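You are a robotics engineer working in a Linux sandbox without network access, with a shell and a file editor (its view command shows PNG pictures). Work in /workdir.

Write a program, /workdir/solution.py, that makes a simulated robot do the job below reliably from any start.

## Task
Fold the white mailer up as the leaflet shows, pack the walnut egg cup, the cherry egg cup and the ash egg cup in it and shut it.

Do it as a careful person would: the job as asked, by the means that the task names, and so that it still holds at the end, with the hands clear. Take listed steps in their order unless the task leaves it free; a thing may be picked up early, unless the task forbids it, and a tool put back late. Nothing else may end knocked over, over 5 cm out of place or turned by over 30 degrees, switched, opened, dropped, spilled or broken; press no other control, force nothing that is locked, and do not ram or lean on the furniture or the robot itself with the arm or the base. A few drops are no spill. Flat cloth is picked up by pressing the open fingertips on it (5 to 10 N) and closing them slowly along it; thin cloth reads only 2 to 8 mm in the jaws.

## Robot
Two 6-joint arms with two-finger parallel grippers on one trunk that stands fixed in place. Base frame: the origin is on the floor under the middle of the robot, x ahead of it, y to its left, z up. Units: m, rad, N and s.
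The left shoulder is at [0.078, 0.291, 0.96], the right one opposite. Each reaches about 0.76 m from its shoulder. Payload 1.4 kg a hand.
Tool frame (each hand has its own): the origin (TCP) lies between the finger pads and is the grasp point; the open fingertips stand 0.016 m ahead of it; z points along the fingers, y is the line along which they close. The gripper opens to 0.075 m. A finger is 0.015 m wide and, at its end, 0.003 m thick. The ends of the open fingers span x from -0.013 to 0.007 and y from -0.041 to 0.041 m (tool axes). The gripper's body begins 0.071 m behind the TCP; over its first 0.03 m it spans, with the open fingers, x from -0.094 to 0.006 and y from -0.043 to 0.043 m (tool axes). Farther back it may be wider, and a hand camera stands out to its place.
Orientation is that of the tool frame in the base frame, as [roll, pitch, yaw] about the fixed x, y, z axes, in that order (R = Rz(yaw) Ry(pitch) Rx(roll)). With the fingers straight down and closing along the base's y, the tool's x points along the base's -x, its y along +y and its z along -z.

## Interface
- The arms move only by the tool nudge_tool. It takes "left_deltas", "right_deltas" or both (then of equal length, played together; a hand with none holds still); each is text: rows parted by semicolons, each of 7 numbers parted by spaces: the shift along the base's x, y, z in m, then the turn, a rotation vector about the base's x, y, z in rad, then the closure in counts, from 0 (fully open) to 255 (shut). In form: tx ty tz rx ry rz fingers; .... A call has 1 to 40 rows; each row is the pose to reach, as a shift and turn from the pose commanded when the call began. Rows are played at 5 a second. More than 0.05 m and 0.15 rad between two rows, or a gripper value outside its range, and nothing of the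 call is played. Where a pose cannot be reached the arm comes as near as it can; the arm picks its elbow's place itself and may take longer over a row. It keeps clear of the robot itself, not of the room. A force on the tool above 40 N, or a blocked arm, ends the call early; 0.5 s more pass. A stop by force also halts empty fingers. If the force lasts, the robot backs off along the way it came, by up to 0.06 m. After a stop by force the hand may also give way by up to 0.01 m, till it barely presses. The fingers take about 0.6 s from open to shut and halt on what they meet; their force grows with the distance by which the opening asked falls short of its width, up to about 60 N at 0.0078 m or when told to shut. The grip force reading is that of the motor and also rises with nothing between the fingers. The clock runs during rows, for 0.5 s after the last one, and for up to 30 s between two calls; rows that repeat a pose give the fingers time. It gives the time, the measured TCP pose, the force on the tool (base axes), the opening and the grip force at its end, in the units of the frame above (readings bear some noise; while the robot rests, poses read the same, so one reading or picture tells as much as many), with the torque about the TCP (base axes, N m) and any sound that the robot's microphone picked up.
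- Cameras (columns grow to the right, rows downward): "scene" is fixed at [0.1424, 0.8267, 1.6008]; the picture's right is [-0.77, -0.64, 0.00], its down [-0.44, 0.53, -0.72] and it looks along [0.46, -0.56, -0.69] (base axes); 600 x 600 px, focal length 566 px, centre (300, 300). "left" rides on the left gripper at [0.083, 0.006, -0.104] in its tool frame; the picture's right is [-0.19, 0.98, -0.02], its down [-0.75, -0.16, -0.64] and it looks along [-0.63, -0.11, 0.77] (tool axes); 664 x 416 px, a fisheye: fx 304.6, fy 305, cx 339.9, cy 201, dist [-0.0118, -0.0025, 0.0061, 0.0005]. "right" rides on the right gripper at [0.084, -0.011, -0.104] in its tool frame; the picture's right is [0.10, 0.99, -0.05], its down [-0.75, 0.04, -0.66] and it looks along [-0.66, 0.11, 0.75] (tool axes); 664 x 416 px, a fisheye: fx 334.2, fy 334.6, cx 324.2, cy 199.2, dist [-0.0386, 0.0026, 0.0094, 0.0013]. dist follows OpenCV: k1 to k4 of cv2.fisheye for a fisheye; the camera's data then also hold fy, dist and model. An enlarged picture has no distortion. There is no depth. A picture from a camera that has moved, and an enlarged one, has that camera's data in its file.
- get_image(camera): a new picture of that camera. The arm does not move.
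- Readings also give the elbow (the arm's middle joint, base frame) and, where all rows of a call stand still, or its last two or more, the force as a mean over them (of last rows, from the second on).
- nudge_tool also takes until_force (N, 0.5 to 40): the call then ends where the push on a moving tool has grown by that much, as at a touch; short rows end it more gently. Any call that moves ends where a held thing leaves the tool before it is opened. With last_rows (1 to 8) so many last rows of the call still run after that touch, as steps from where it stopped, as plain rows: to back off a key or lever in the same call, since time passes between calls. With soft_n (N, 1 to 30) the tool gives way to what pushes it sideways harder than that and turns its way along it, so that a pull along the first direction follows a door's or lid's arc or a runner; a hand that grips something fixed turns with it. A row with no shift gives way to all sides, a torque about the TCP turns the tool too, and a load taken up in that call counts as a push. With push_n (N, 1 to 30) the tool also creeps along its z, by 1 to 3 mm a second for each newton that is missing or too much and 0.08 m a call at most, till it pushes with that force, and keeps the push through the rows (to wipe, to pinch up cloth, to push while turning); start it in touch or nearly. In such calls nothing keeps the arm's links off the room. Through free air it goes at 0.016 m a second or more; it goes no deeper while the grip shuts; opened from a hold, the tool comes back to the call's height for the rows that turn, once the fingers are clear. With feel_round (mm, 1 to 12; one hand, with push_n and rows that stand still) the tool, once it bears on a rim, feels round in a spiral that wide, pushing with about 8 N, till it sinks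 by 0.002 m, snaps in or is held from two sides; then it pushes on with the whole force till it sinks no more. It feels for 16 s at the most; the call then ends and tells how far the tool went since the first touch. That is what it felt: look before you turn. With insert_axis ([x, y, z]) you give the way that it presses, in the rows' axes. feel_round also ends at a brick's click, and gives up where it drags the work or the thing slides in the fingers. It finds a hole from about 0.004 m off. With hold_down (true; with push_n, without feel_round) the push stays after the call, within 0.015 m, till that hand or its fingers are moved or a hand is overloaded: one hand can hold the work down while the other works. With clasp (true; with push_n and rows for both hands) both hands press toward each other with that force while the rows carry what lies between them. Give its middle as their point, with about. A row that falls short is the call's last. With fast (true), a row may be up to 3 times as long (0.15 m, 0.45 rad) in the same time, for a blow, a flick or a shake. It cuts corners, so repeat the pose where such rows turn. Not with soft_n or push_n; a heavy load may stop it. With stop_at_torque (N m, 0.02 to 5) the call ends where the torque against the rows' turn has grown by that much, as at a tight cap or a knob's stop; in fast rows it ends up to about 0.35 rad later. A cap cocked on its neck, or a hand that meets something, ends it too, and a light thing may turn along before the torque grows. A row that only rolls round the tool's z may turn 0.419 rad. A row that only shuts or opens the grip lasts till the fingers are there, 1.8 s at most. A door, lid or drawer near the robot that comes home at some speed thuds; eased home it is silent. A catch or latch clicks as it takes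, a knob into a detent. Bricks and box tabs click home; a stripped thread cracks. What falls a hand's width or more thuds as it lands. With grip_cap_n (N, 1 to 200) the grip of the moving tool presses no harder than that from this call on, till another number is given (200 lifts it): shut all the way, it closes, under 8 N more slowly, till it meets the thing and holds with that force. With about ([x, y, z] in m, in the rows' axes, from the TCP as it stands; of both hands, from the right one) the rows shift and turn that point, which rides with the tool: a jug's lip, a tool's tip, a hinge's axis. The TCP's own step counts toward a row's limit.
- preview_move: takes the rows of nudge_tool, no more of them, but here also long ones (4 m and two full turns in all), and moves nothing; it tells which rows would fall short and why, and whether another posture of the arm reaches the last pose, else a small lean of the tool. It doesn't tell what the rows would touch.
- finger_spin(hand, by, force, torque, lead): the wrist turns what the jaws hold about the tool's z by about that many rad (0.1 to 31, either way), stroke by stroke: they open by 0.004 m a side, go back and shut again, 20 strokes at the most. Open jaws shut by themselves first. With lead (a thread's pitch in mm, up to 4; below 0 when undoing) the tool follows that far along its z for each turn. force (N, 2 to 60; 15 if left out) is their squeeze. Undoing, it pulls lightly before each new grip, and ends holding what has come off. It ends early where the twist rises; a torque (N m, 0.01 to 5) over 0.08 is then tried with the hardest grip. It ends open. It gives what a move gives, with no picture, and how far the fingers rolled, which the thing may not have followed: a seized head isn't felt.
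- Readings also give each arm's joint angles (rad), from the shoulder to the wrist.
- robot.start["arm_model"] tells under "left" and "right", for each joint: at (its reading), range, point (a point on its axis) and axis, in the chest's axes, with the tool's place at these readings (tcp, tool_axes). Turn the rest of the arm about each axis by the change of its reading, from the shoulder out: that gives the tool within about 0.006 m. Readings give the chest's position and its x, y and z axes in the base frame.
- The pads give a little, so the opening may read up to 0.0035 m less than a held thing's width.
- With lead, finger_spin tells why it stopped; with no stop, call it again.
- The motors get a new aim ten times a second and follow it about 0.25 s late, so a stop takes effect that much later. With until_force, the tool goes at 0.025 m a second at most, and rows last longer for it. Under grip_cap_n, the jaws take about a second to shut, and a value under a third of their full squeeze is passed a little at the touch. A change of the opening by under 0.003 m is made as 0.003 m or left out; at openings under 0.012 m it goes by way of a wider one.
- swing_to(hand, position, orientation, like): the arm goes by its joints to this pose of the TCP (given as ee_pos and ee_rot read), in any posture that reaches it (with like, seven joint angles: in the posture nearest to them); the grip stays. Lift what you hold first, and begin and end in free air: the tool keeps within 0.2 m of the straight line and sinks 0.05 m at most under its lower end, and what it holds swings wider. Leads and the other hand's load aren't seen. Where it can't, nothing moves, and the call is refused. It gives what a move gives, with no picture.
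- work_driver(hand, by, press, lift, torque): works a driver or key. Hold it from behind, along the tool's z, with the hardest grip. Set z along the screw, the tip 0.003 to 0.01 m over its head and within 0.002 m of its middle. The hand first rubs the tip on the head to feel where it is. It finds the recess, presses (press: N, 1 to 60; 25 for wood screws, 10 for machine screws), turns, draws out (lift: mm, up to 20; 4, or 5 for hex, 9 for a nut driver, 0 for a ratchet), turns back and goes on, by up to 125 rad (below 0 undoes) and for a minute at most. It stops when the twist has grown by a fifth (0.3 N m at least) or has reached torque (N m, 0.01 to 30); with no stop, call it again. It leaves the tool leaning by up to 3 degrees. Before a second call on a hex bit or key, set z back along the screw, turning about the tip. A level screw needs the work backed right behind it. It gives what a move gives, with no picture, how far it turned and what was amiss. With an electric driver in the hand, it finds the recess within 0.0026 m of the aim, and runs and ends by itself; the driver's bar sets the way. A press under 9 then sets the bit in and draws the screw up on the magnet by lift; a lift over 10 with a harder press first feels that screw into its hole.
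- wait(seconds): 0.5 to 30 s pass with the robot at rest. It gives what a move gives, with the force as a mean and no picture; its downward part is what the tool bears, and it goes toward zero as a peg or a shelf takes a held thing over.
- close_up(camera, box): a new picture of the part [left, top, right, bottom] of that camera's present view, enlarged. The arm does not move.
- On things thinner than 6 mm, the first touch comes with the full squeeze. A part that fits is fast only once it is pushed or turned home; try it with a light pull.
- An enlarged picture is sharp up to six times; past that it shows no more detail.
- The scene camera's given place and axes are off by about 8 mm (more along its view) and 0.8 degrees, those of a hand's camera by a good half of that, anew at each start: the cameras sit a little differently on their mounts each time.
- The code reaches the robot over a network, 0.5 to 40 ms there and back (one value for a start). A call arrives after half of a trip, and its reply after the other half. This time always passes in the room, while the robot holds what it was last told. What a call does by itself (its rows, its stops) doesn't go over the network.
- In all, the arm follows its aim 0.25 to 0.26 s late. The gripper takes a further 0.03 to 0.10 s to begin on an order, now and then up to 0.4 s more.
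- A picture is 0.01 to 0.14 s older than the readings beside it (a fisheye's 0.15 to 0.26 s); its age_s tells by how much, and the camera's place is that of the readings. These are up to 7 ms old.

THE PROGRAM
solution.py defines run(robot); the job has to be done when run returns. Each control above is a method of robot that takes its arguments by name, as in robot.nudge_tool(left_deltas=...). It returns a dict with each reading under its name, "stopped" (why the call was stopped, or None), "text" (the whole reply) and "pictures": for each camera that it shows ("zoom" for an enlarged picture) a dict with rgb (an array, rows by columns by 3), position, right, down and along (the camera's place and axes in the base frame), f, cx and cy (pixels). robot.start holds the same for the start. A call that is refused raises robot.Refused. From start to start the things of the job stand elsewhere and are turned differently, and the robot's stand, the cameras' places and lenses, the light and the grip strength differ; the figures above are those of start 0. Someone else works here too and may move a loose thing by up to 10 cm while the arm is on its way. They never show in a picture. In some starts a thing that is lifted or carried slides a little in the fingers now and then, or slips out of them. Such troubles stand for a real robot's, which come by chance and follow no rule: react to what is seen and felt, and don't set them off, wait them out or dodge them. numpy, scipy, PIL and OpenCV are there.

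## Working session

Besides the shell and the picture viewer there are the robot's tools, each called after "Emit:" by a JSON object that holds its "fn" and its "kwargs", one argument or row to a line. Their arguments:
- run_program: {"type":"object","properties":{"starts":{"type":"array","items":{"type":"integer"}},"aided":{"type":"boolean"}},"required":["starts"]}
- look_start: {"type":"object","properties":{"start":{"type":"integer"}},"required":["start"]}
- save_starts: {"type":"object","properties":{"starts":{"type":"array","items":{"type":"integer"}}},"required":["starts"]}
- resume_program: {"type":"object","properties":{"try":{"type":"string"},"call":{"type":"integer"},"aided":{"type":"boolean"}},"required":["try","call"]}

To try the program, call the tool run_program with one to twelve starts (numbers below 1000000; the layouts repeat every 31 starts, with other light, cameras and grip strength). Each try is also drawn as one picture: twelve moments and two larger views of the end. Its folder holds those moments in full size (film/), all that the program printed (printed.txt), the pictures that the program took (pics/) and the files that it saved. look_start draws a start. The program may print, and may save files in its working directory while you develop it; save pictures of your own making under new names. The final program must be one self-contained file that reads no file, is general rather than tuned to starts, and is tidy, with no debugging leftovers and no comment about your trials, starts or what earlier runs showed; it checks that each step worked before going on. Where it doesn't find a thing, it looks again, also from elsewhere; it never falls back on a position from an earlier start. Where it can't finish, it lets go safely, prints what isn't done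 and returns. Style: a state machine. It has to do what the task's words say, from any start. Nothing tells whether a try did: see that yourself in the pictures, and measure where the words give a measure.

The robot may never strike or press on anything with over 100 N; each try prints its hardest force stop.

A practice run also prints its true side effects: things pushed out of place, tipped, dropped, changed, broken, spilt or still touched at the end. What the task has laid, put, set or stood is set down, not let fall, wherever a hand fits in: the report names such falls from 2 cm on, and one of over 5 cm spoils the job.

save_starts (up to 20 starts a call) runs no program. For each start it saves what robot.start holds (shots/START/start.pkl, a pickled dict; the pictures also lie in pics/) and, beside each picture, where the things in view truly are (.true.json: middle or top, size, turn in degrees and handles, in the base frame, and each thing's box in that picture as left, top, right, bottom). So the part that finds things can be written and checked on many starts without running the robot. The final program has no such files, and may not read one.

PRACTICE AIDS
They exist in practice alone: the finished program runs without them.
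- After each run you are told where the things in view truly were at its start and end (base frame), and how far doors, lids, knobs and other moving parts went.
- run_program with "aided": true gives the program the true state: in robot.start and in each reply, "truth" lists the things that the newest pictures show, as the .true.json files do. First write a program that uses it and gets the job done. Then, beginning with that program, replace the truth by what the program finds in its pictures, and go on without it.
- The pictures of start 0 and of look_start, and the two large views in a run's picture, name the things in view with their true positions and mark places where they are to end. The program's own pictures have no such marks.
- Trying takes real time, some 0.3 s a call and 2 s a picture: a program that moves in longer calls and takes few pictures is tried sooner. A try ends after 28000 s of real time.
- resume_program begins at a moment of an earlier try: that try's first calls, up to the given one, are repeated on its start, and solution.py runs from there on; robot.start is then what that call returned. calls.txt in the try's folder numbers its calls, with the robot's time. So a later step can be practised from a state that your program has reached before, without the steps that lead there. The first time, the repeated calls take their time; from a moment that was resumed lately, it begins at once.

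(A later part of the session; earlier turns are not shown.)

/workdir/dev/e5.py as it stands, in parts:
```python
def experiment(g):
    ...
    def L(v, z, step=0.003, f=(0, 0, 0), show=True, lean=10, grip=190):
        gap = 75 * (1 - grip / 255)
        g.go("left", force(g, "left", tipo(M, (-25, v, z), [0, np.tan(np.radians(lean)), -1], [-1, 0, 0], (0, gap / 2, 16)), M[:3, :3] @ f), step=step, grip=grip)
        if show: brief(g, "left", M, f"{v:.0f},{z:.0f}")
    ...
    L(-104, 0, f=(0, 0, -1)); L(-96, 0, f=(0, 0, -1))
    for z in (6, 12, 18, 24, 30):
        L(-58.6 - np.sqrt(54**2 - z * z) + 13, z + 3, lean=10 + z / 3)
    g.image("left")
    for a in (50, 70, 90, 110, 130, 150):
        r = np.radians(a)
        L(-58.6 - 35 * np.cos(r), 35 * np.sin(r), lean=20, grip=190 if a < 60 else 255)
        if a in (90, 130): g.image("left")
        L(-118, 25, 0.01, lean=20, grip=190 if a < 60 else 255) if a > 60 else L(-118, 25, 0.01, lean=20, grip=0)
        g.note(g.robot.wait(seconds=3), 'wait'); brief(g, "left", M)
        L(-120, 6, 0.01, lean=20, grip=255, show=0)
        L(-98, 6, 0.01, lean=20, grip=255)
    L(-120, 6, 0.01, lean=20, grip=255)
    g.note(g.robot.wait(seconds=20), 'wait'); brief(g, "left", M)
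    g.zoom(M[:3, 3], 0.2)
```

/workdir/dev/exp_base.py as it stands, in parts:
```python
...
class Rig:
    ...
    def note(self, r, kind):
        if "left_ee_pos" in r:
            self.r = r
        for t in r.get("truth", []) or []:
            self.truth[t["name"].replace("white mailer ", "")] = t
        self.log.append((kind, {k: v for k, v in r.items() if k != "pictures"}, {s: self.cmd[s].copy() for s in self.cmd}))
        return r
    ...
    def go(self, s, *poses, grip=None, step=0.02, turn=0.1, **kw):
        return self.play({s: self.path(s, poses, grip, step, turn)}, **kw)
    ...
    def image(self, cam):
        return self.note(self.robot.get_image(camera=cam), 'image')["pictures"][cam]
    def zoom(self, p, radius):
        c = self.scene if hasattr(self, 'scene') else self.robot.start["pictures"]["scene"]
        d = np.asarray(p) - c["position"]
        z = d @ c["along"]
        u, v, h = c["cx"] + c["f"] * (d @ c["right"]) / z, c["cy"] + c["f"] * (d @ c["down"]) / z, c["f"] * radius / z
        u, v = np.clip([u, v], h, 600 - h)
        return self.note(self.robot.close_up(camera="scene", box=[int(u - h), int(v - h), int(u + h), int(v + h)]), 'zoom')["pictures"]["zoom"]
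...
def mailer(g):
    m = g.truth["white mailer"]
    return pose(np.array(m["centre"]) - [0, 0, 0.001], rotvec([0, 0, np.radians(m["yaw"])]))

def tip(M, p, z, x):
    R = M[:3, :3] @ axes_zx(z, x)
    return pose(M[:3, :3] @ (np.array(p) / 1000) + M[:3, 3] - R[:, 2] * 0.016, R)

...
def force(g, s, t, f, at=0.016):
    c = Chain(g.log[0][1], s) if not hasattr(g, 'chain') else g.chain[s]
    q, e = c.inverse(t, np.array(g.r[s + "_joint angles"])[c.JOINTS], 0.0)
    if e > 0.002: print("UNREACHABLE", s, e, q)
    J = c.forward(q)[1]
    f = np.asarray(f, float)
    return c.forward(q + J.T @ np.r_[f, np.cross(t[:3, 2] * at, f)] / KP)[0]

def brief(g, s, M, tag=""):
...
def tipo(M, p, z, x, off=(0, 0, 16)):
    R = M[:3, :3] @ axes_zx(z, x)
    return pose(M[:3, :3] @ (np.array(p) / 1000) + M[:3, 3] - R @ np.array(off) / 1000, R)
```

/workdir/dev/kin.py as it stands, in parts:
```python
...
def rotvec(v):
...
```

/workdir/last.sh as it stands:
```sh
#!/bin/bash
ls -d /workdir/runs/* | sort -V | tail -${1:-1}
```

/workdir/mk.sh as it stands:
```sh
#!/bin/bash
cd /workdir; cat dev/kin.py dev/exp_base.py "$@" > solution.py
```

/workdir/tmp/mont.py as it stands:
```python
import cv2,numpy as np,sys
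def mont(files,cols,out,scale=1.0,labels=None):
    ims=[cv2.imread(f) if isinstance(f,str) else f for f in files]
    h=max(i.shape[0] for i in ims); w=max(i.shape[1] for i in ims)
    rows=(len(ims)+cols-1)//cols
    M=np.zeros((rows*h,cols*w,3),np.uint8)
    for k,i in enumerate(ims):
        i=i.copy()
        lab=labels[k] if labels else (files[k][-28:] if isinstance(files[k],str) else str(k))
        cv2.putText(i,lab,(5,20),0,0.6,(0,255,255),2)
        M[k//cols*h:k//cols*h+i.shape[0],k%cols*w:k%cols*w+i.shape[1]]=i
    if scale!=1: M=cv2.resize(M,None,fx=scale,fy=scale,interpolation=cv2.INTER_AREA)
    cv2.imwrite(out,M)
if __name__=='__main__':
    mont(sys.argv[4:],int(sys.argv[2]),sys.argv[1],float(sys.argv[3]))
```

Emit:
{"fn": "run_program", "kwargs": {
  "starts": [7],
  "aided": true
}}

```text
start 7: the program ran to its end; ended at 119 s after 51 calls; force stops 0; side effects: order box is still touched; picture: runs/009_start7/film.png
truly, at the start (base frame, m): white mailer middle [0.395, 0.164, 0.749], turned -96.0 degrees; walnut egg cup middle [0.434, -0.081, 0.77], turned -41.0 degrees; white mailer inside top [0.399, 0.163, 0.75], turned -96.0 degrees; cherry egg cup middle [0.482, -0.319, 0.77], turned 6.0 degrees; ash egg cup middle [0.45, -0.255, 0.77], turned 99.0 degrees; white mailer right front ear middle [0.299, 0.059, 0.749], turned to -0.0 degrees (shut 90.0, open 0.0); white mailer front wall middle [0.31, 0.172, 0.749], turned to 0.0 degrees (shut 90.0, open 0.0); white mailer right outer wall middle [0.382, 0.046, 0.749], turned to 0.0 degrees (shut 90.0, open 0.0); white mailer right wall top middle [0.379, 0.017, 0.749], turned to 0.0 degrees (shut 90.0, open 0.0); white mailer right inner wall middle [0.376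, -0.012, 0.749], turned to 0.0 degrees (shut 90.0, open 0.0); white mailer right back ear middle [0.466, 0.041, 0.749], turned to 0.0 degrees (shut 90.0, open 0.0); white mailer back wall middle [0.48, 0.155, 0.749], turned to -0.0 degrees (shut 90.0, open 0.0); white mailer left front ear middle [0.323, 0.286, 0.749], turned to -0.0 degrees (shut 90.0, open 0.0); white mailer left outer wall middle [0.407, 0.281, 0.749], turned to 0.0 degrees (shut 90.0, open 0.0); white mailer left wall top middle [0.41, 0.31, 0.749], turned to 0.0 degrees (shut 90.0, open 0.0); white mailer left back ear middle [0.49, 0.268, 0.749], turned to 0.0 degrees (shut 90.0, open 0.0)
truly, at the end (base frame, m): white mailer middle [0.396, 0.165, 0.749], turned -96.0 degrees; white mailer inside top [0.4, 0.165, 0.75], turned -96.0 degrees; cherry egg cup middle [0.482, -0.319, 0.77], turned 6.0 degrees; white mailer right outer wall middle [0.384, 0.048, 0.749], turned to -0.0 degrees (shut 90.0, open 0.0); white mailer front wall middle [0.311, 0.174, 0.749], turned to 0.0 degrees (shut 90.0, open 0.0); white mailer right wall top middle [0.381, 0.018, 0.749], turned to -0.0 degrees (shut 90.0, open 0.0); white mailer right back ear middle [0.468, 0.043, 0.749], turned to 0.0 degrees (shut 90.0, open 0.0); white mailer left front ear middle [0.324, 0.287, 0.749], turned to 0.0 degrees (shut 90.0, open 0.0); white mailer right front ear middle [0.301, 0.06, 0.749], turned to 0.0 degrees (shut 90.0, open 0.0); white mailer right inner wall middle [0.378, -0.01, 0.749], turned to 0.0 degrees (shut 90.0, open 0.0); white mailer back wall middle [0.481, 0.156, 0.749], turned to -0.0 degrees (shut 90.0, open 0.0); white mailer left outer wall middle [0.408, 0.282, 0.749], turned to 0.0 degrees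 (shut 90.0, open 0.0); white mailer left wall top middle [0.411, 0.311, 0.749], turned to -0.0 degrees (shut 90.0, open 0.0); white mailer right lid wing middle [0.557, 0.045, 0.749], turned to 0.0 degrees (shut 90.0, open 0.0); white mailer lid middle [0.565, 0.148, 0.749], turned to 0.0 degrees (shut 90.0, open 0.0); white mailer left inner wall middle [0.414, 0.34, 0.749], turned to 0.0 degrees (shut 90.0, open 0.0)
truly, parts that move: white mailer right front ear turns from 90 (shut) to 0 (open) degrees: -0 at the start, -0 to -0 on the way, 0 at the end; white mailer front wall turns from 90 (shut) to 0 (open) degrees: 0 at the start, 0 to 0 on the way, 0 at the end; white mailer right outer wall turns from 90 (shut) to 0 (open) degrees: 0 at the start, 0 to 0 on the way, -0 at the end; white mailer right wall top turns from 90 (shut) to 0 (open) degrees: 0 at the start, 0 to 0 on the way, -0 at the end; white mailer right inner wall turns from 90 (shut) to 0 (open) degrees: 0 at the start, 0 to 0 on the way, 0 at the end; white mailer right back ear turns from 90 (shut) to 0 (open) degrees: 0 at the start, 0 to 0 on the way, 0 at the end; white mailer back wall turns from 90 (shut) to 0 (open) degrees: -0 at the start, -0 to -0 on the way, -0 at the end; white mailer left front ear turns from 90 (shut) to 0 (open) degrees: -0 at the start, -0 to -0 on the way, 0 at the end
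```

```bash
cd /workdir; R=$(./last.sh); cat $R/out.txt; python3 tmp/mont.py tmp/m.png 4 0.6 $(ls $R/pics/*.png | tail -4)
```

```text
[5]  r tip=[66.3  0.2  3.2] F=[ 1. -1. 19.] box=[-0. -0.  1.],-96.0,0 
[8] -118,0 l tip=[ -24.4 -128.9   -1.5] F=[ 0. -0.  0.] box=[-0. -0.  1.],-96.0,0 
[9] -104,0 l tip=[ -26.6 -128.1   -2.5] F=[ 1. -3.  4.] box=[-0. -0.  1.],-96.0,0 
[10] -96,0 l tip=[ -27.  -127.4   -2.2] F=[ 2. -6.  8.] box=[-0. -0.  1.],-96.0,0 
[11] -99,9 l tip=[ -24.5 -110.4    5.9] F=[ 1.  1. -1.] box=[-0. -0.  1.],-96.0,0 
[12] -98,15 l tip=[ -26.  -108.3   11.4] F=[-0.  1. -0.] box=[-0. -0.  1.],-96.0,0 
[13] -97,21 l tip=[ -24.5 -106.2   17.2] F=[ 1.  2. -1.] box=[-0. -0.  1.],-96.0,0 
[14] -94,27 l tip=[ -25.5 -103.7   22.8] F=[-0.  1. -0.] box=[-0. -0.  1.],-96.0,0 
[15] -90,33 l tip=[-24.9 -99.7  28.6] F=[ 0.  0. -1.] box=[-0. -0.  1.],-96.0,0 
[17] -81,27 l tip=[-25.5 -92.   23.3] F=[-0. -2.  0.] box=[-0. -0.  1.],-96.0,0 
STOPPED stopped in row 7 (left hand): the arm was blocked (arm near the robot's body); the commanded pose is now the measured one
[18] -118,25 l tip=[ -25.2 -132.5   15.6] F=[-1. -1.  1.] box=[-1.  1.  1.],-96.0,0 
[19]  l tip=[ -25.2 -132.5   15.6] F=[0. 0. 0.] box=[-1.  1.  1.],-96.0,0 
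[21] -98,6 l tip=[-25.3 -98.1   5.7] F=[ 1. -1. -1.] box=[-1.  1.  1.],-96.0,0 
[22] -71,33 l tip=[-25.9 -72.4  31. ] F=[-0.  0. -1.] box=[-1.  1.  1.],-96.0,0 
[23] -118,25 l tip=[ -25.5 -117.7   24.2] F=[ 1.  0. -0.] box=[-1.  1.  1.],-96.0,0 
[24]  l tip=[ -25.6 -117.8   24.3] F=[ 0.  1. -0.] box=[-1.  1.  1.],-96.0,0 
[26] -98,6 l tip=[-25.1 -98.1   6.3] F=[-0.  0.  1.] box=[-1.  1.  1.],-96.0,0 
[27] -59,35 l tip=[-25.9 -61.   32.8] F=[-0. -1.  0.] box=[-1.  1.  1.],-96.0,0 
[29] -118,25 l tip=[ -26.  -118.    24.2] F=[ 0.  1. -1.] box=[-1.  1.  1.],-96.0,0 
[30]  l tip=[ -26.  -118.    24.2] F=[ 1.  1. -1.] box=[-1.  1.  1.],-96.0,0 
[32] -98,6 l tip=[-25.  -98.4   6.1] F=[-0. -1. -0.] box=[-1.  1.  1.],-96.0,0 
[33] -47,33 l tip=[-25.8 -47.8  31.9] F=[-1. -1. -0.] box=[-1.  1.  1.],-96.0,0 
[34] -118,25 l tip=[ -25.4 -118.2   24.3] F=[ 1.  2. -1.] box=[-1.  1.  1.],-96.0,0 
[35]  l tip=[ -24.9 -118.5   24.3] F=[ 0.  0. -0.] box=[-1.  1.  1.],-96.0,0 
[37] -98,6 l tip=[-25.8 -98.8   6.4] F=[-1. -1.  2.] box=[-1.  1.  1.],-96.0,0 
[38] -36,27 l tip=[-26.1 -39.7  25.8] F=[-1. -2. -0.] box=[-1.  1.  1.],-96.0,0 
[40] -118,25 l tip=[ -25.1 -117.4   23.3] F=[ 1.  1. -1.] box=[-1.  1.  1.],-96.0,0 
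[41]  l tip=[ -24.9 -117.4   24.3] F=[-0. -0. -0.] box=[-1.  1.  1.],-96.0,0 
[43] -98,6 l tip=[-25.1 -98.4   6.3] F=[1. 0. 0.] box=[-1.  1.  1.],-96.0,0 
[44] -28,17 l tip=[-26.6 -35.8  14.7] F=[-0. -2.  1.] box=[-1.  1.  1.],-96.0,0 
[45] -118,25 l tip=[ -24.8 -117.4   24.1] F=[ 1.  0. -0.] box=[-1.  1.  1.],-96.0,0 
[46]  l tip=[ -24.8 -117.4   24.1] F=[ 0.  1. -1.] box=[-1.  1.  1.],-96.0,0 
[48] -98,6 l tip=[-25.3 -97.8   6.8] F=[-1. -1.  1.] box=[-1.  1.  1.],-96.0,0 
[49] -120,6 l tip=[ -24.8 -119.9    4.7] F=[-0.  1. -0.] box=[-1.  1.  1.],-96.0,0 
[50]  l tip=[ -24.7 -119.9    4.7] F=[ 1.  1. -0.] box=[-1.  1.  1.],-96.0,0 
```

View /workdir/tmp/m.png

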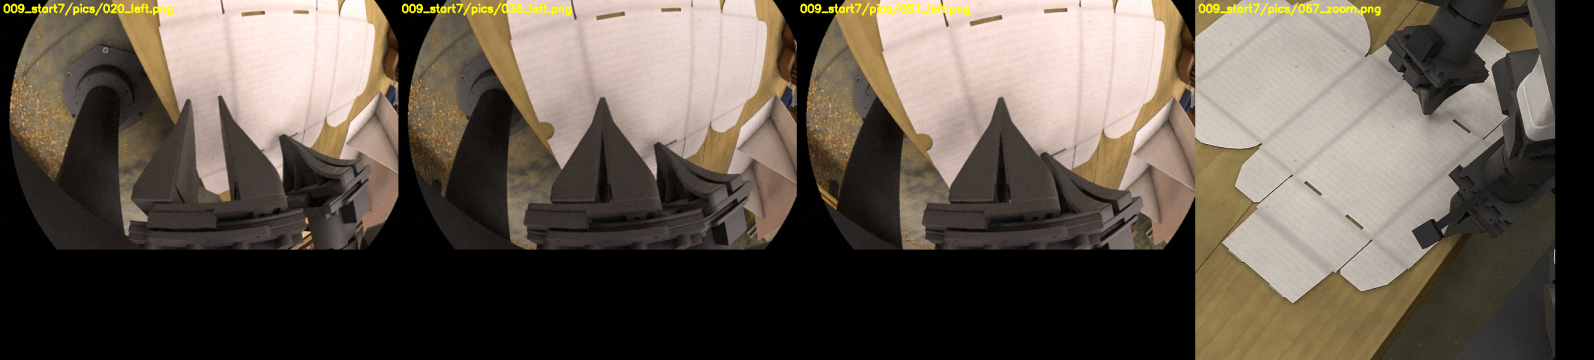

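```bash
cd /workdir; sed -i 's|(0, gap / 2, 16)|(0, -gap / 2, 16)|' dev/e5.py; sed -i 's|L(-118, 25, 0.01, lean=20, grip=0)|L(-112, 25, 0.01, lean=20, grip=0)|' dev/e5.py; ./mk.sh dev/e5.py
```

```text
(no output)
```

Emit:
{"fn": "run_program", "kwargs": {
  "starts": [7],
  "aided": true
}}

```text
start 7: the program ran to its end; ended at 120 s after 51 calls; force stops 0; side effects: order box is still touched; picture: runs/010_start7/film.png
truly, at the start (base frame, m): white mailer middle [0.395, 0.164, 0.749], turned -96.0 degrees; walnut egg cup middle [0.434, -0.081, 0.77], turned -41.0 degrees; white mailer inside top [0.399, 0.163, 0.75], turned -96.0 degrees; cherry egg cup middle [0.482, -0.319, 0.77], turned 6.0 degrees; ash egg cup middle [0.45, -0.255, 0.77], turned 99.0 degrees; white mailer right front ear middle [0.299, 0.059, 0.749], turned to -0.0 degrees (shut 90.0, open 0.0); white mailer front wall middle [0.31, 0.172, 0.749], turned to 0.0 degrees (shut 90.0, open 0.0); white mailer right outer wall middle [0.382, 0.046, 0.749], turned to 0.0 degrees (shut 90.0, open 0.0); white mailer right wall top middle [0.379, 0.017, 0.749], turned to 0.0 degrees (shut 90.0, open 0.0); white mailer right inner wall middle [0.376, -0.012, 0.749], turned to 0.0 degrees (shut 90.0, open 0.0); white mailer right back ear middle [0.466, 0.041, 0.749], turned to 0.0 degrees (shut 90.0, open 0.0); white mailer back wall middle [0.48, 0.155, 0.749], turned to -0.0 degrees (shut 90.0, open 0.0); white mailer left front ear middle [0.323, 0.286, 0.749], turned to -0.0 degrees (shut 90.0, open 0.0); white mailer left outer wall middle [0.407, 0.281, 0.749], turned to 0.0 degrees (shut 90.0, open 0.0); white mailer left wall top middle [0.41, 0.31,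 0.749], turned to 0.0 degrees (shut 90.0, open 0.0); white mailer left back ear middle [0.49, 0.268, 0.749], turned to 0.0 degrees (shut 90.0, open 0.0)
truly, at the end (base frame, m): white mailer middle [0.395, 0.164, 0.749], turned -96.0 degrees; white mailer inside top [0.399, 0.164, 0.75], turned -96.0 degrees; cherry egg cup middle [0.482, -0.319, 0.77], turned 6.0 degrees; white mailer right outer wall middle [0.383, 0.047, 0.749], turned to 0.0 degrees (shut 90.0, open 0.0); white mailer front wall middle [0.311, 0.173, 0.749], turned to 0.0 degrees (shut 90.0, open 0.0); white mailer right wall top middle [0.38, 0.018, 0.749], turned to -0.0 degrees (shut 90.0, open 0.0); white mailer right back ear middle [0.467, 0.042, 0.749], turned to 0.0 degrees (shut 90.0, open 0.0); white mailer left front ear middle [0.324, 0.287, 0.749], turned to -0.0 degrees (shut 90.0, open 0.0); white mailer right front ear middle [0.3, 0.06, 0.749], turned to 0.0 degrees (shut 90.0, open 0.0); white mailer right inner wall middle [0.377, -0.011, 0.749], turned to -0.0 degrees (shut 90.0, open 0.0); white mailer back wall middle [0.481, 0.156, 0.749], turned to 0.0 degrees (shut 90.0, open 0.0); white mailer left outer wall middle [0.408, 0.282, 0.749], turned to -0.0 degrees (shut 90.0, open 0.0); white mailer left wall top middle [0.411, 0.311, 0.749], turned to 0.0 degrees (shut 90.0, open 0.0); white mailer right lid wing middle [0.556, 0.044, 0.749], turned to 0.0 degrees (shut 90.0, open 0.0); white mailer lid middle [0.564, 0.147, 0.749], turned to -0.0 degrees (shut 90.0, open 0.0); white mailer left inner wall middle [0.414, 0.34, 0.749], turned to 0.0 degrees (shut 90.0, open 0.0)
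truly, parts that move: white mailer right front ear turns from 90 (shut) to 0 (open) degrees: -0 at the start, -0 to -0 on the way, 0 at the end; white mailer front wall turns from 90 (shut) to 0 (open) degrees: 0 at the start, 0 to 0 on the way, 0 at the end; white mailer right outer wall turns from 90 (shut) to 0 (open) degrees: 0 at the start, 0 to 0 on the way, 0 at the end; white mailer right wall top turns from 90 (shut) to 0 (open) degrees: 0 at the start, 0 to 0 on the way, -0 at the end; white mailer right inner wall turns from 90 (shut) to 0 (open) degrees: 0 at the start, 0 to 0 on the way, -0 at the end; white mailer right back ear turns from 90 (shut) to 0 (open) degrees: 0 at the start, 0 to 0 on the way, 0 at the end; white mailer back wall turns from 90 (shut) to 0 (open) degrees: -0 at the start, -0 to -0 on the way, 0 at the end; white mailer left front ear turns from 90 (shut) to 0 (open) degrees: -0 at the start, -0 to -0 on the way, -0 at the end
```

```bash
cd /workdir; R=$(./last.sh); cat $R/out.txt; python3 tmp/mont.py tmp/m.png 4 0.6 $(ls $R/pics/*.png | tail -4)
```

```text
[5]  r tip=[65.7 -1.4  3.2] F=[ 1. -0. 19.] box=[-0. -0.  1.],-96.0,0 
[8] -118,0 l tip=[ -24.  -109.7    2. ] F=[-1. -1. -0.] box=[-0. -0.  1.],-96.0,0 
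[9] -104,0 l tip=[ -28.4 -106.1   -0.2] F=[-1. -2.  1.] box=[-0. -0.  1.],-96.0,0 
[10] -96,0 l tip=[ -32.3 -105.9   -0.9] F=[ 0. -3.  2.] box=[-0. -0.  1.],-96.0,0 
[11] -99,9 l tip=[-25.2 -92.2  10.1] F=[-0.  0.  0.] box=[-0. -0.  1.],-96.0,0 
[12] -98,15 l tip=[-24.6 -89.5  17. ] F=[ 1.  2. -1.] box=[-0. -0.  1.],-96.0,0 
[13] -97,21 l tip=[-24.8 -87.8  22.5] F=[ 1.  1. -1.] box=[-0. -0.  1.],-96.0,0 
[14] -94,27 l tip=[-24.7 -85.   28.9] F=[ 0. -0.  0.] box=[-0. -0.  1.],-96.0,0 
[15] -90,33 l tip=[-24.9 -82.4  34.6] F=[-0.  0. -0.] box=[-0. -0.  1.],-96.0,0 
[17] -81,27 l tip=[-25.5 -75.2  30.3] F=[-0. -2.  1.] box=[-0. -0.  1.],-96.0,0 
[18] -112,25 l tip=[-25.2 -76.5  37. ] F=[-0.  1. -1.] box=[-0. -0.  1.],-96.0,0 
[19]  l tip=[-25.5 -76.6  36.9] F=[ 0. -0.  0.] box=[-0. -0.  1.],-96.0,0 
[21] -98,6 l tip=[-25.1 -98.1   6.6] F=[ 1. -2.  0.] box=[-0. -0.  1.],-96.0,0 
[22] -71,33 l tip=[-25.7 -72.2  31.4] F=[-0. -0. -1.] box=[-0. -0.  1.],-96.0,0 
[23] -118,25 l tip=[ -25.2 -117.7   24.4] F=[-0.  0.  0.] box=[-0. -0.  1.],-96.0,0 
[24]  l tip=[ -25.3 -117.7   24.8] F=[ 0. -0. -1.] box=[-0. -0.  1.],-96.0,0 
[26] -98,6 l tip=[-24.8 -98.4   6.9] F=[1. 0. 1.] box=[-0. -0.  1.],-96.0,0 
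[27] -59,35 l tip=[-25.3 -60.8  33.8] F=[ 1.  1. -1.] box=[-0. -0.  1.],-96.0,0 
[29] -118,25 l tip=[ -25.6 -118.    24.6] F=[1. 1. 0.] box=[-0. -0.  1.],-96.0,0 
[30]  l tip=[ -25.6 -118.    24.6] F=[ 1. -1.  0.] box=[-0. -0.  1.],-96.0,0 
[32] -98,6 l tip=[-24.3 -98.3   6.4] F=[-0. -1.  1.] box=[-0. -0.  1.],-96.0,0 
[33] -47,33 l tip=[-25.3 -47.6  33.2] F=[-0. -1. -0.] box=[-0. -0.  1.],-96.0,0 
[34] -118,25 l tip=[ -24.9 -117.6   25. ] F=[ 0.  1. -1.] box=[-0. -0.  1.],-96.0,0 
[35]  l tip=[ -24.9 -117.6   24.9] F=[ 0.  1. -1.] box=[-0. -0.  1.],-96.0,0 
[37] -98,6 l tip=[-25.6 -98.5   7.4] F=[-0. -0. -1.] box=[-0. -0.  1.],-96.0,0 
[38] -36,27 l tip=[-26.2 -40.8  26. ] F=[ 0. -1. -1.] box=[-0. -0.  1.],-96.0,0 
[40] -118,25 l tip=[ -25.  -117.5   24.4] F=[-0.  2. -2.] box=[-0. -0.  1.],-96.0,0 
[41]  l tip=[ -25.3 -118.    24.1] F=[-0.  1. -1.] box=[-0. -0.  1.],-96.0,0 
[43] -98,6 l tip=[-25.1 -98.6   7. ] F=[-0. -0. -0.] box=[-0. -0.  1.],-96.0,0 
[44] -28,17 l tip=[-27.2 -37.7  15. ] F=[-0. -3. -1.] box=[-0. -0.  1.],-96.0,0 
[45] -118,25 l tip=[ -24.4 -116.9   24.6] F=[0. 1. 0.] box=[-0. -0.  1.],-96.0,0 
[46]  l tip=[ -24.5 -116.9   24.6] F=[0. 0. 0.] box=[-0. -0.  1.],-96.0,0 
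[48] -98,6 l tip=[-25.2 -98.6   7. ] F=[ 0. -1. -0.] box=[-0. -0.  1.],-96.0,0 
[49] -120,6 l tip=[ -25.8 -119.5    5.5] F=[-0. -0. -0.] box=[-0. -0.  1.],-96.0,0 
[50]  l tip=[ -25.8 -119.5    5.4] F=[0. 0. 0.] box=[-0. -0.  1.],-96.0,0 
```

View /workdir/tmp/m.png

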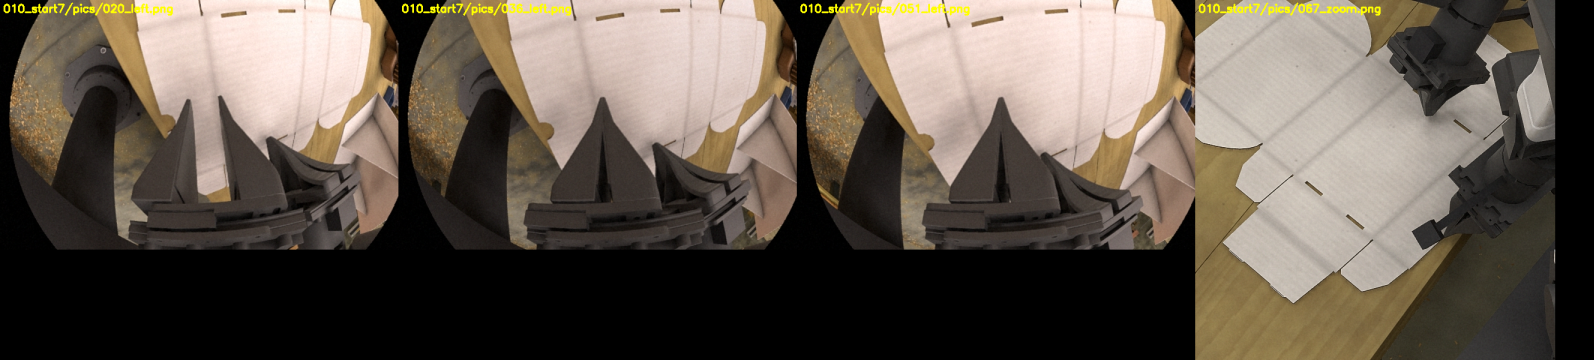

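```bash
cd /workdir; cat > dev/e5.py <<'E'
def experiment(g):
    M = mailer(g)
    zr, xr = [-0.55, 0.2, -0.83], [1, -0.3, 0]
    g.go("left", tip(M, (-65, -160, 120), [0,0,-1], [-1,0,0]), grip=255)
    g.image("left")
    g.go("right", tip(M, (0, 45, 120), zr, xr), grip=255)
    g.go("right", tip(M, (0, 45, 15), zr, xr))
    g.go("right", tip(M, (0, 45, 0), zr, xr), force(g, "right", tip(M, (0, 45, 0), zr, xr), [0, 0, -4]), step=0.005)
    brief(g, "right", M)
    g.go("right", force(g, "right", tip(M, (0, -20, 0), zr, xr), [0, 0, -4]), step=0.005)
    brief(g, "right", M)
    g.go("right", tip(M, (0, -15, 20), zr, xr), step=0.01)
    brief(g, "right", M)
    M = mailer(g)
    g.go("right", tip(M, (65, 10, 15), zr, xr))
    g.go("right", tip(M, (65, 10, 0), zr, xr), force(g, "right", tip(M, (65, 10, 0), zr, xr), [0, 0, -15]), step=0.005)
    M = mailer(g)
    def L(v, z, step=0.005, f=(0, 0, 0), show=True, lean=20):
        g.go("left", force(g, "left", tipo(M, (-35, v, z), [0.2, np.tan(np.radians(lean)), -1], [-1, 0, 0]), M[:3, :3] @ f), step=step)
        if show: brief(g, "left", M, f"{v:.0f},{z:.0f}")
    L(-130, 20, 0.02, show=0); L(-125, -25, show=0); L(-105, -20); L(-100, -5); L(-95, 8)
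    g.image("left")
    for a in (45, 70, 90, 110, 130, 150):
        r = np.radians(a)
        if a > 90: L(-62, 35, show=0)
        L(-58.6 - 35 * np.cos(r) - 4 * np.sin(r), 35 * np.sin(r) - 4 * np.cos(r))
        if a in (90, 130): g.image("left")
        L(-62, 40, show=0) if a > 90 else None
        L(-105, 10, 0.01)
        g.note(g.robot.wait(seconds=3), 'wait'); brief(g, "left", M)
    g.note(g.robot.wait(seconds=20), 'wait'); brief(g, "left", M)
    g.zoom(M[:3, 3], 0.2)
E
./mk.sh dev/e5.py
```

```text
(no output)
```

Emit:
{"fn": "run_program", "kwargs": {
  "starts": [9],
  "aided": true
}}

```text
start 9: the program ran to its end; ended at 107 s after 43 calls; force stops 0; side effects: order box is still touched; picture: runs/011_start9/film.png
truly, at the start (base frame, m): white mailer middle [0.45, 0.171, 0.734], turned -96.0 degrees; walnut egg cup middle [0.563, -0.093, 0.754], turned -137.0 degrees; white mailer inside top [0.454, 0.171, 0.735], turned -96.0 degrees; cherry egg cup middle [0.412, -0.247, 0.754], turned -173.0 degrees; ash egg cup middle [0.432, -0.107, 0.754], turned 146.0 degrees; white mailer right front ear middle [0.355, 0.067, 0.734], turned to -0.0 degrees (shut 90.0, open 0.0); white mailer front wall middle [0.366, 0.18, 0.734], turned to 0.0 degrees (shut 90.0, open 0.0); white mailer right outer wall middle [0.438, 0.054, 0.734], turned to 0.0 degrees (shut 90.0, open 0.0); white mailer right wall top middle [0.435, 0.025, 0.734], turned to 0.0 degrees (shut 90.0, open 0.0); white mailer right inner wall middle [0.431, -0.004, 0.734], turned to 0.0 degrees (shut 90.0, open 0.0); white mailer left front ear middle [0.379, 0.294, 0.734], turned to -0.0 degrees (shut 90.0, open 0.0); white mailer right back ear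 middle [0.522, 0.049, 0.734], turned to 0.0 degrees (shut 90.0, open 0.0); white mailer back wall middle [0.536, 0.162, 0.734], turned to -0.0 degrees (shut 90.0, open 0.0); white mailer left outer wall middle [0.463, 0.288, 0.734], turned to 0.0 degrees (shut 90.0, open 0.0); white mailer left wall top middle [0.466, 0.318, 0.734], turned to 0.0 degrees (shut 90.0, open 0.0); white mailer left inner wall middle [0.469, 0.346, 0.734], turned to 0.0 degrees (shut 90.0, open 0.0)
truly, at the end (base frame, m): white mailer middle [0.408, 0.175, 0.734], turned -98.0 degrees; walnut egg cup middle [0.563, -0.093, 0.754], turned -137.0 degrees; white mailer inside top [0.412, 0.175, 0.735], turned -98.0 degrees; ash egg cup middle [0.432, -0.107, 0.754], turned 146.0 degrees; white mailer right outer wall middle [0.391, 0.059, 0.735], turned to 0.8 degrees (shut 90.0, open 0.0); white mailer front wall middle [0.324, 0.188, 0.735], turned to 0.6 degrees (shut 90.0, open 0.0); white mailer right wall top middle [0.387, 0.03, 0.735], turned to 0.0 degrees (shut 90.0, open 0.0); white mailer right inner wall middle [0.383, 0.001, 0.736], turned to 0.0 degrees (shut 90.0, open 0.0); white mailer right back ear middle [0.475, 0.05, 0.735], turned to 1.2 degrees (shut 90.0, open 0.0); white mailer right front ear middle [0.309, 0.074, 0.735], turned to 0.2 degrees (shut 90.0, open 0.0); white mailer left front ear middle [0.341, 0.3, 0.735], turned to -0.0 degrees (shut 90.0, open 0.0); white mailer back wall middle [0.493, 0.163, 0.734], turned to -0.0 degrees (shut 90.0, open 0.0); white mailer left outer wall middle [0.425, 0.292, 0.734], turned to 0.1 degrees (shut 90.0, open 0.0); white mailer left wall top middle [0.429, 0.321, 0.735], turned to -0.1 degrees (shut 90.0,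 open 0.0); white mailer right lid wing middle [0.564, 0.049, 0.735], turned to 1.3 degrees (shut 90.0, open 0.0); white mailer lid middle [0.576, 0.151, 0.734], turned to 0.0 degrees (shut 90.0, open 0.0)
truly, parts that move: white mailer right front ear turns from 90 (shut) to 0 (open) degrees: -0 at the start, -0 to 0.2 on the way, 0.2 at the end; white mailer front wall turns from 90 (shut) to 0 (open) degrees: 0 at the start, -0.2 to 8 on the way, 0.6 at the end; white mailer right outer wall turns from 90 (shut) to 0 (open) degrees: 0 at the start, 0 to 3.1 on the way, 0.8 at the end; white mailer right wall top turns from 90 (shut) to 0 (open) degrees: 0 at the start, 0 to 0 on the way, 0 at the end; white mailer right inner wall turns from 90 (shut) to 0 (open) degrees: 0 at the start, 0 to 0 on the way, 0 at the end; white mailer left front ear turns from 90 (shut) to 0 (open) degrees: -0 at the start, -0 to -0 on the way, -0 at the end; white mailer right back ear turns from 90 (shut) to 0 (open) degrees: 0 at the start, 0 to 2.9 on the way, 1.2 at the end; white mailer back wall turns from 90 (shut) to 0 (open) degrees: -0 at the start, -0 to 0.2 on the way, -0 at the end
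```

```bash
cd /workdir; R=$(./last.sh); cat $R/out.txt; python3 tmp/mont.py tmp/m.png 4 0.6 $(ls $R/pics/*.png | tail -4)
```

```text
[5]  r tip=[21.  41.1  6.6] F=[ 5. -5.  6.] box=[-0.  0.  1.],-96.0,0 
[6]  r tip=[19.8 -5.9  7.7] F=[-2.  4.  4.] box=[ -1. -35.   1.],-98.0,0 
[7]  r tip=[ 22.3 -19.6  17.4] F=[-2.  2. -1.] box=[  0. -42.   1.],-98.0,0 
[12] -105,-20 l tip=[ -35.3 -111.3  -22.1] F=[ 1. -1. -1.] box=[0. 0. 1.],-98.0,0 
[13] -100,-5 l tip=[ -35.5 -111.7  -11.9] F=[ 0. -2. -3.] box=[0. 0. 2.],-98.0,0 fw=5
[14] -95,8 l tip=[ -35.6 -111.9   -0.8] F=[ 1. -1. -1.] box=[0. 0. 6.],-98.0,3 row=3 fw=8 rbe=3 rlw=2
[16] -86,22 l tip=[-33.6 -90.1  20.7] F=[ 1.  0. -1.] box=[0. 0. 1.],-98.0,0 row=1 fw=1 rbe=1 rlw=1
[17] -105,10 l tip=[ -35.2 -103.4   11.6] F=[-0. -0.  1.] box=[0. 0. 1.],-98.0,0 row=1 fw=1 rbe=1 rlw=1
[18]  l tip=[ -35.3 -103.4   11.6] F=[-1. -1. -0.] box=[0. 0. 1.],-98.0,0 row=1 fw=1 rbe=1 rlw=1
[19] -74,32 l tip=[-36.3 -77.4  29.4] F=[ 0. -2. -1.] box=[0. 0. 1.],-98.0,0 row=1 fw=1 rbe=1 rlw=1
[20] -105,10 l tip=[ -34.1 -104.8    9.9] F=[ 1.  2. -1.] box=[0. 0. 1.],-98.0,0 row=1 fw=1 rbe=1 rlw=1
[21]  l tip=[ -34.  -104.8    9.8] F=[-1. -0.  1.] box=[0. 0. 1.],-98.0,0 row=1 fw=1 rbe=1 rlw=1
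[22] -63,35 l tip=[-34.9 -61.9  35.7] F=[-0. -0. -1.] box=[0. 0. 1.],-98.0,0 row=1 fw=1 rbe=1 rlw=1
[24] -105,10 l tip=[ -35.7 -104.7   11.3] F=[-1. -1.  0.] box=[0. 0. 1.],-98.0,0 row=1 fw=1 rbe=1 rlw=1
[25]  l tip=[ -35.7 -104.7   11.3] F=[-1.  0.  1.] box=[0. 0. 1.],-98.0,0 row=1 fw=1 rbe=1 rlw=1
[27] -50,34 l tip=[-35.6 -51.7  34.1] F=[ 0. -1.  0.] box=[0. 0. 1.],-98.0,0 row=1 fw=1 rbe=1
[29] -105,10 l tip=[ -36.2 -103.9   11.2] F=[-1.  1.  2.] box=[0. 0. 1.],-98.0,0 row=1 fw=1 rbe=1 rlw=1
[30]  l tip=[ -36.1 -103.9   11.3] F=[0. 0. 0.] box=[0. 0. 1.],-98.0,0 row=1 fw=1 rbe=1 rlw=1
[32] -39,29 l tip=[-35.  -41.8  30.1] F=[ 0. -1.  1.] box=[0. 0. 1.],-98.0,0 row=1 fw=1 rbe=1
[35] -105,10 l tip=[ -36.5 -104.3   11.6] F=[-0. -0.  1.] box=[0. 0. 1.],-98.0,0 row=1 fw=1 rbe=1 rlw=1
[36]  l tip=[ -36.5 -104.3   11.6] F=[-1. -0. -1.] box=[0. 0. 1.],-98.0,0 row=1 fw=1 rbe=1 rlw=1
[38] -30,21 l tip=[-35.5 -33.3  21.2] F=[-1. -1.  0.] box=[0. 0. 1.],-98.0,0 row=1 fw=1 rbe=1
[40] -105,10 l tip=[ -34.7 -105.2   10.9] F=[-0. -1.  0.] box=[0. 0. 1.],-98.0,0 row=1 fw=1 rbe=1 rlw=1
[41]  l tip=[ -34.7 -105.2   10.9] F=[-0.  1.  0.] box=[0. 0. 1.],-98.0,0 row=1 fw=1 rbe=1 rlw=1
[42]  l tip=[ -34.7 -105.3   10.9] F=[-1.  1.  1.] box=[0. 0. 1.],-98.0,0 row=1 fw=1 rbe=1 rlw=1
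```

View /workdir/tmp/m.png

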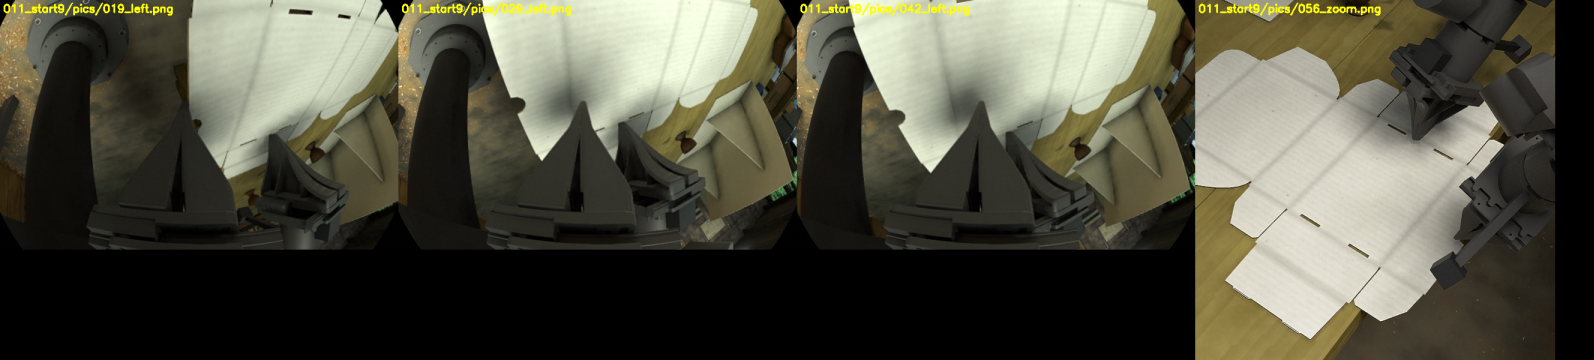

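```bash
cd /workdir
cat > dev/e5.py <<'E'
def experiment(g):
    M = mailer(g)
    zl, xl = [0.3, 0, -1], [-1, 0, 0]
    g.go("left", tip(M, (0, 45, 120), zl, xl), grip=255)
    g.image("left")
    g.go("left", tip(M, (0, 45, 15), zl, xl))
    g.go("left", tip(M, (0, 45, 0), zl, xl), force(g, "left", tip(M, (0, 45, 0), zl, xl), [0, 0, -3]), step=0.005)
    g.go("left", force(g, "left", tip(M, (0, -25, 0), zl, xl), [0, 0, -3]), step=0.005)
    g.go("left", tip(M, (0, -20, 20), zl, xl), step=0.01)
    brief(g, "left", M)
    M = mailer(g)
    g.go("left", tip(M, (-45, -10, 15), zl, xl))
    g.go("left", tip(M, (-45, -10, 0), zl, xl), force(g, "left", tip(M, (-45, -10, 0), zl, xl), [0, 0, -15]), step=0.005)
    M = mailer(g)
    def P(a, r, grip, step=0.005, da=0, show=True):
        A = rotvec([-np.radians(a), 0, 0]); B = rotvec([-np.radians(a + da), 0, 0])
        p = np.array([40, -58.6, 1]) + A @ [0, -r, 0]
        g.go("right", tipo(M, p, B @ [-0.5, 1, 0], [1, 0, 0]), step=step, grip=grip, turn=0.07)
        if show: brief(g, "right", M, f"{a} {grip}")
    P(30, 160, 100, 0.02, da=20, show=0); P(0, 80, 100, 0.02, da=40); P(0, 42, 100, da=40)
    g.image("right")
    P(20, 40, 190, da=20)
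    for a in (45, 70, 90, 110, 125):
        P(a, 40, 235)
        if a in (90, 125): g.image("right")
        P(a - 20, 40, 60, da=10)
        g.note(g.robot.wait(seconds=3), 'wait'); brief(g, "right", M)
    P(70, 90, 60, da=20)
    g.note(g.robot.wait(seconds=20), 'wait'); brief(g, "left", M)
    g.zoom(M[:3, 3], 0.2)
E
./mk.sh dev/e5.py
```

```text
(no output)
```

Emit:
{"fn": "run_program", "kwargs": {
  "starts": [9],
  "aided": true
}}

```text
start 9: the program ran to its end; ended at 83 s after 33 calls; force stops 0; side effects: order box is still touched; picture: runs/012_start9/film.png
truly, at the start (base frame, m): white mailer middle [0.45, 0.171, 0.734], turned -96.0 degrees; walnut egg cup middle [0.563, -0.093, 0.754], turned -137.0 degrees; white mailer inside top [0.454, 0.171, 0.735], turned -96.0 degrees; cherry egg cup middle [0.412, -0.247, 0.754], turned -173.0 degrees; ash egg cup middle [0.432, -0.107, 0.754], turned 146.0 degrees; white mailer right front ear middle [0.355, 0.067, 0.734], turned to -0.0 degrees (shut 90.0, open 0.0); white mailer front wall middle [0.366, 0.18, 0.734], turned to 0.0 degrees (shut 90.0, open 0.0); white mailer right outer wall middle [0.438, 0.054, 0.734], turned to 0.0 degrees (shut 90.0, open 0.0); white mailer right wall top middle [0.435, 0.025, 0.734], turned to 0.0 degrees (shut 90.0, open 0.0); white mailer right inner wall middle [0.431, -0.004, 0.734], turned to 0.0 degrees (shut 90.0, open 0.0); white mailer left front ear middle [0.379, 0.294, 0.734], turned to -0.0 degrees (shut 90.0, open 0.0); white mailer right back ear middle [0.522, 0.049, 0.734], turned to 0.0 degrees (shut 90.0, open 0.0); white mailer back wall middle [0.536, 0.162, 0.734], turned to -0.0 degrees (shut 90.0,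 open 0.0); white mailer left outer wall middle [0.463, 0.288, 0.734], turned to 0.0 degrees (shut 90.0, open 0.0); white mailer left wall top middle [0.466, 0.318, 0.734], turned to 0.0 degrees (shut 90.0, open 0.0); white mailer left inner wall middle [0.469, 0.346, 0.734], turned to 0.0 degrees (shut 90.0, open 0.0)
truly, at the end (base frame, m): white mailer middle [0.426, 0.172, 0.734], turned -96.0 degrees; walnut egg cup middle [0.563, -0.093, 0.754], turned -137.0 degrees; white mailer inside top [0.43, 0.172, 0.735], turned -96.0 degrees; ash egg cup middle [0.432, -0.107, 0.754], turned 146.0 degrees; white mailer left outer wall middle [0.439, 0.29, 0.734], turned to 0.0 degrees (shut 90.0, open 0.0); white mailer front wall middle [0.342, 0.182, 0.734], turned to 0.0 degrees (shut 90.0, open 0.0); white mailer left front ear middle [0.355, 0.295, 0.734], turned to 0.0 degrees (shut 90.0, open 0.0); white mailer left wall top middle [0.442, 0.319, 0.734], turned to -0.0 degrees (shut 90.0, open 0.0); white mailer back wall middle [0.511, 0.163, 0.734], turned to -0.0 degrees (shut 90.0, open 0.0); white mailer left back ear middle [0.522, 0.277, 0.734], turned to 0.0 degrees (shut 90.0, open 0.0); white mailer right front ear middle [0.33, 0.068, 0.734], turned to 0.0 degrees (shut 90.0, open 0.0); white mailer left inner wall middle [0.446, 0.348, 0.734], turned to -0.0 degrees (shut 90.0, open 0.0); white mailer right outer wall middle [0.413, 0.055, 0.734], turned to -0.0 degrees (shut 90.0, open 0.0); white mailer right wall top middle [0.41, 0.026, 0.734], turned to 0.0 degrees (shut 90.0, open 0.0); white mailer right inner wall middle [0.407, -0.003, 0.734], turned to -0.0 degrees (shut 90.0, open 0.0); white mailer right back ear middle [0.497, 0.05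, 0.734], turned to 0.0 degrees (shut 90.0, open 0.0)
truly, parts that move: white mailer right front ear turns from 90 (shut) to 0 (open) degrees: -0 at the start, -0 to -0 on the way, 0 at the end; white mailer front wall turns from 90 (shut) to 0 (open) degrees: 0 at the start, 0 to 0 on the way, 0 at the end; white mailer right outer wall turns from 90 (shut) to 0 (open) degrees: 0 at the start, 0 to 0 on the way, -0 at the end; white mailer right wall top turns from 90 (shut) to 0 (open) degrees: 0 at the start, 0 to 0 on the way, 0 at the end; white mailer right inner wall turns from 90 (shut) to 0 (open) degrees: 0 at the start, 0 to 0 on the way, -0 at the end; white mailer left front ear turns from 90 (shut) to 0 (open) degrees: -0 at the start, -0 to -0 on the way, 0 at the end; white mailer right back ear turns from 90 (shut) to 0 (open) degrees: 0 at the start, 0 to 0 on the way, 0 at the end; white mailer back wall turns from 90 (shut) to 0 (open) degrees: -0 at the start, -0 to -0 on the way, -0 at the end
```

```bash
cd /workdir; R=$(./last.sh); cat $R/out.txt; python3 tmp/mont.py tmp/m.png 4 0.6 $(ls $R/pics/*.png | tail -4)
```

```text
[6]  l tip=[ -0.6 -20.9  16. ] F=[ 1.  1. -1.] box=[  2. -24.   1.],-96.0,0 
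[10] 0 100 r tip=[ 105.5 -104.3   27.1] F=[ 0. -0.  1.] box=[-0.  0.  1.],-96.0,0 
[11] 0 100 r tip=[108.3 -66.3  24.9] F=[ 1. -1.  1.] box=[-0.  0.  1.],-96.0,0 
[13] 20 190 r tip=[108.7 -61.4  34.6] F=[ 1. -0. -0.] box=[-0.  0.  1.],-96.0,0 
[14] 45 235 r tip=[109.2 -52.5  47.9] F=[-1.  0. -1.] box=[-0.  0.  1.],-96.0,0 
[15] 25 60 r tip=[106.8 -58.2  42.8] F=[-0. -1.  1.] box=[-0.  0.  1.],-96.0,0 
[16]  r tip=[106.8 -58.2  42.8] F=[-1.  0. -0.] box=[-0.  0.  1.],-96.0,0 
[17] 70 235 r tip=[106.7 -38.9  63.4] F=[ 4. -2.  0.] box=[-0.  0.  1.],-96.0,0 
[18] 50 60 r tip=[108.  -48.1  54. ] F=[-2.  0. -1.] box=[-0.  0.  1.],-96.0,0 
[19]  r tip=[108.3 -48.5  53.4] F=[-1.  1. -0.] box=[-0.  0.  1.],-96.0,0 
[20] 90 235 r tip=[105.9 -25.7  65.7] F=[ 2. -2.  0.] box=[-0.  0.  1.],-96.0,0 
[22] 70 60 r tip=[108.8 -36.9  59.1] F=[-2.  2. -1.] box=[-0.  0.  1.],-96.0,0 
[23]  r tip=[109.  -37.3  59. ] F=[-0.  1. -0.] box=[-0.  0.  1.],-96.0,0 
[24] 110 235 r tip=[107.3 -19.4  66.1] F=[ 1. -0. -0.] box=[-0.  0.  1.],-96.0,0 
[25] 90 60 r tip=[107.4 -31.1  63.2] F=[-2.  3. -1.] box=[-0.  0.  1.],-96.0,0 
[26]  r tip=[108.  -31.7  62.3] F=[-1.  1. -0.] box=[-0.  0.  1.],-96.0,0 
[27] 125 235 r tip=[108.1 -23.6  63. ] F=[ 2. -1.  1.] box=[-0.  0.  1.],-96.0,0 
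[29] 105 60 r tip=[108.9 -34.9  64.6] F=[ 1. -0. -1.] box=[-0.  0.  1.],-96.0,0 
[30]  r tip=[108.9 -34.9  64.6] F=[-1.  1. -0.] box=[-0.  0.  1.],-96.0,0 
[31] 70 60 r tip=[109.4 -75.2 112.5] F=[-1.  0.  1.] box=[-0.  0.  1.],-96.0,0 
[32]  l tip=[-47.1 -14.7  -2.3] F=[ 0. -2. 13.] box=[-0.  0.  1.],-96.0,0 
```

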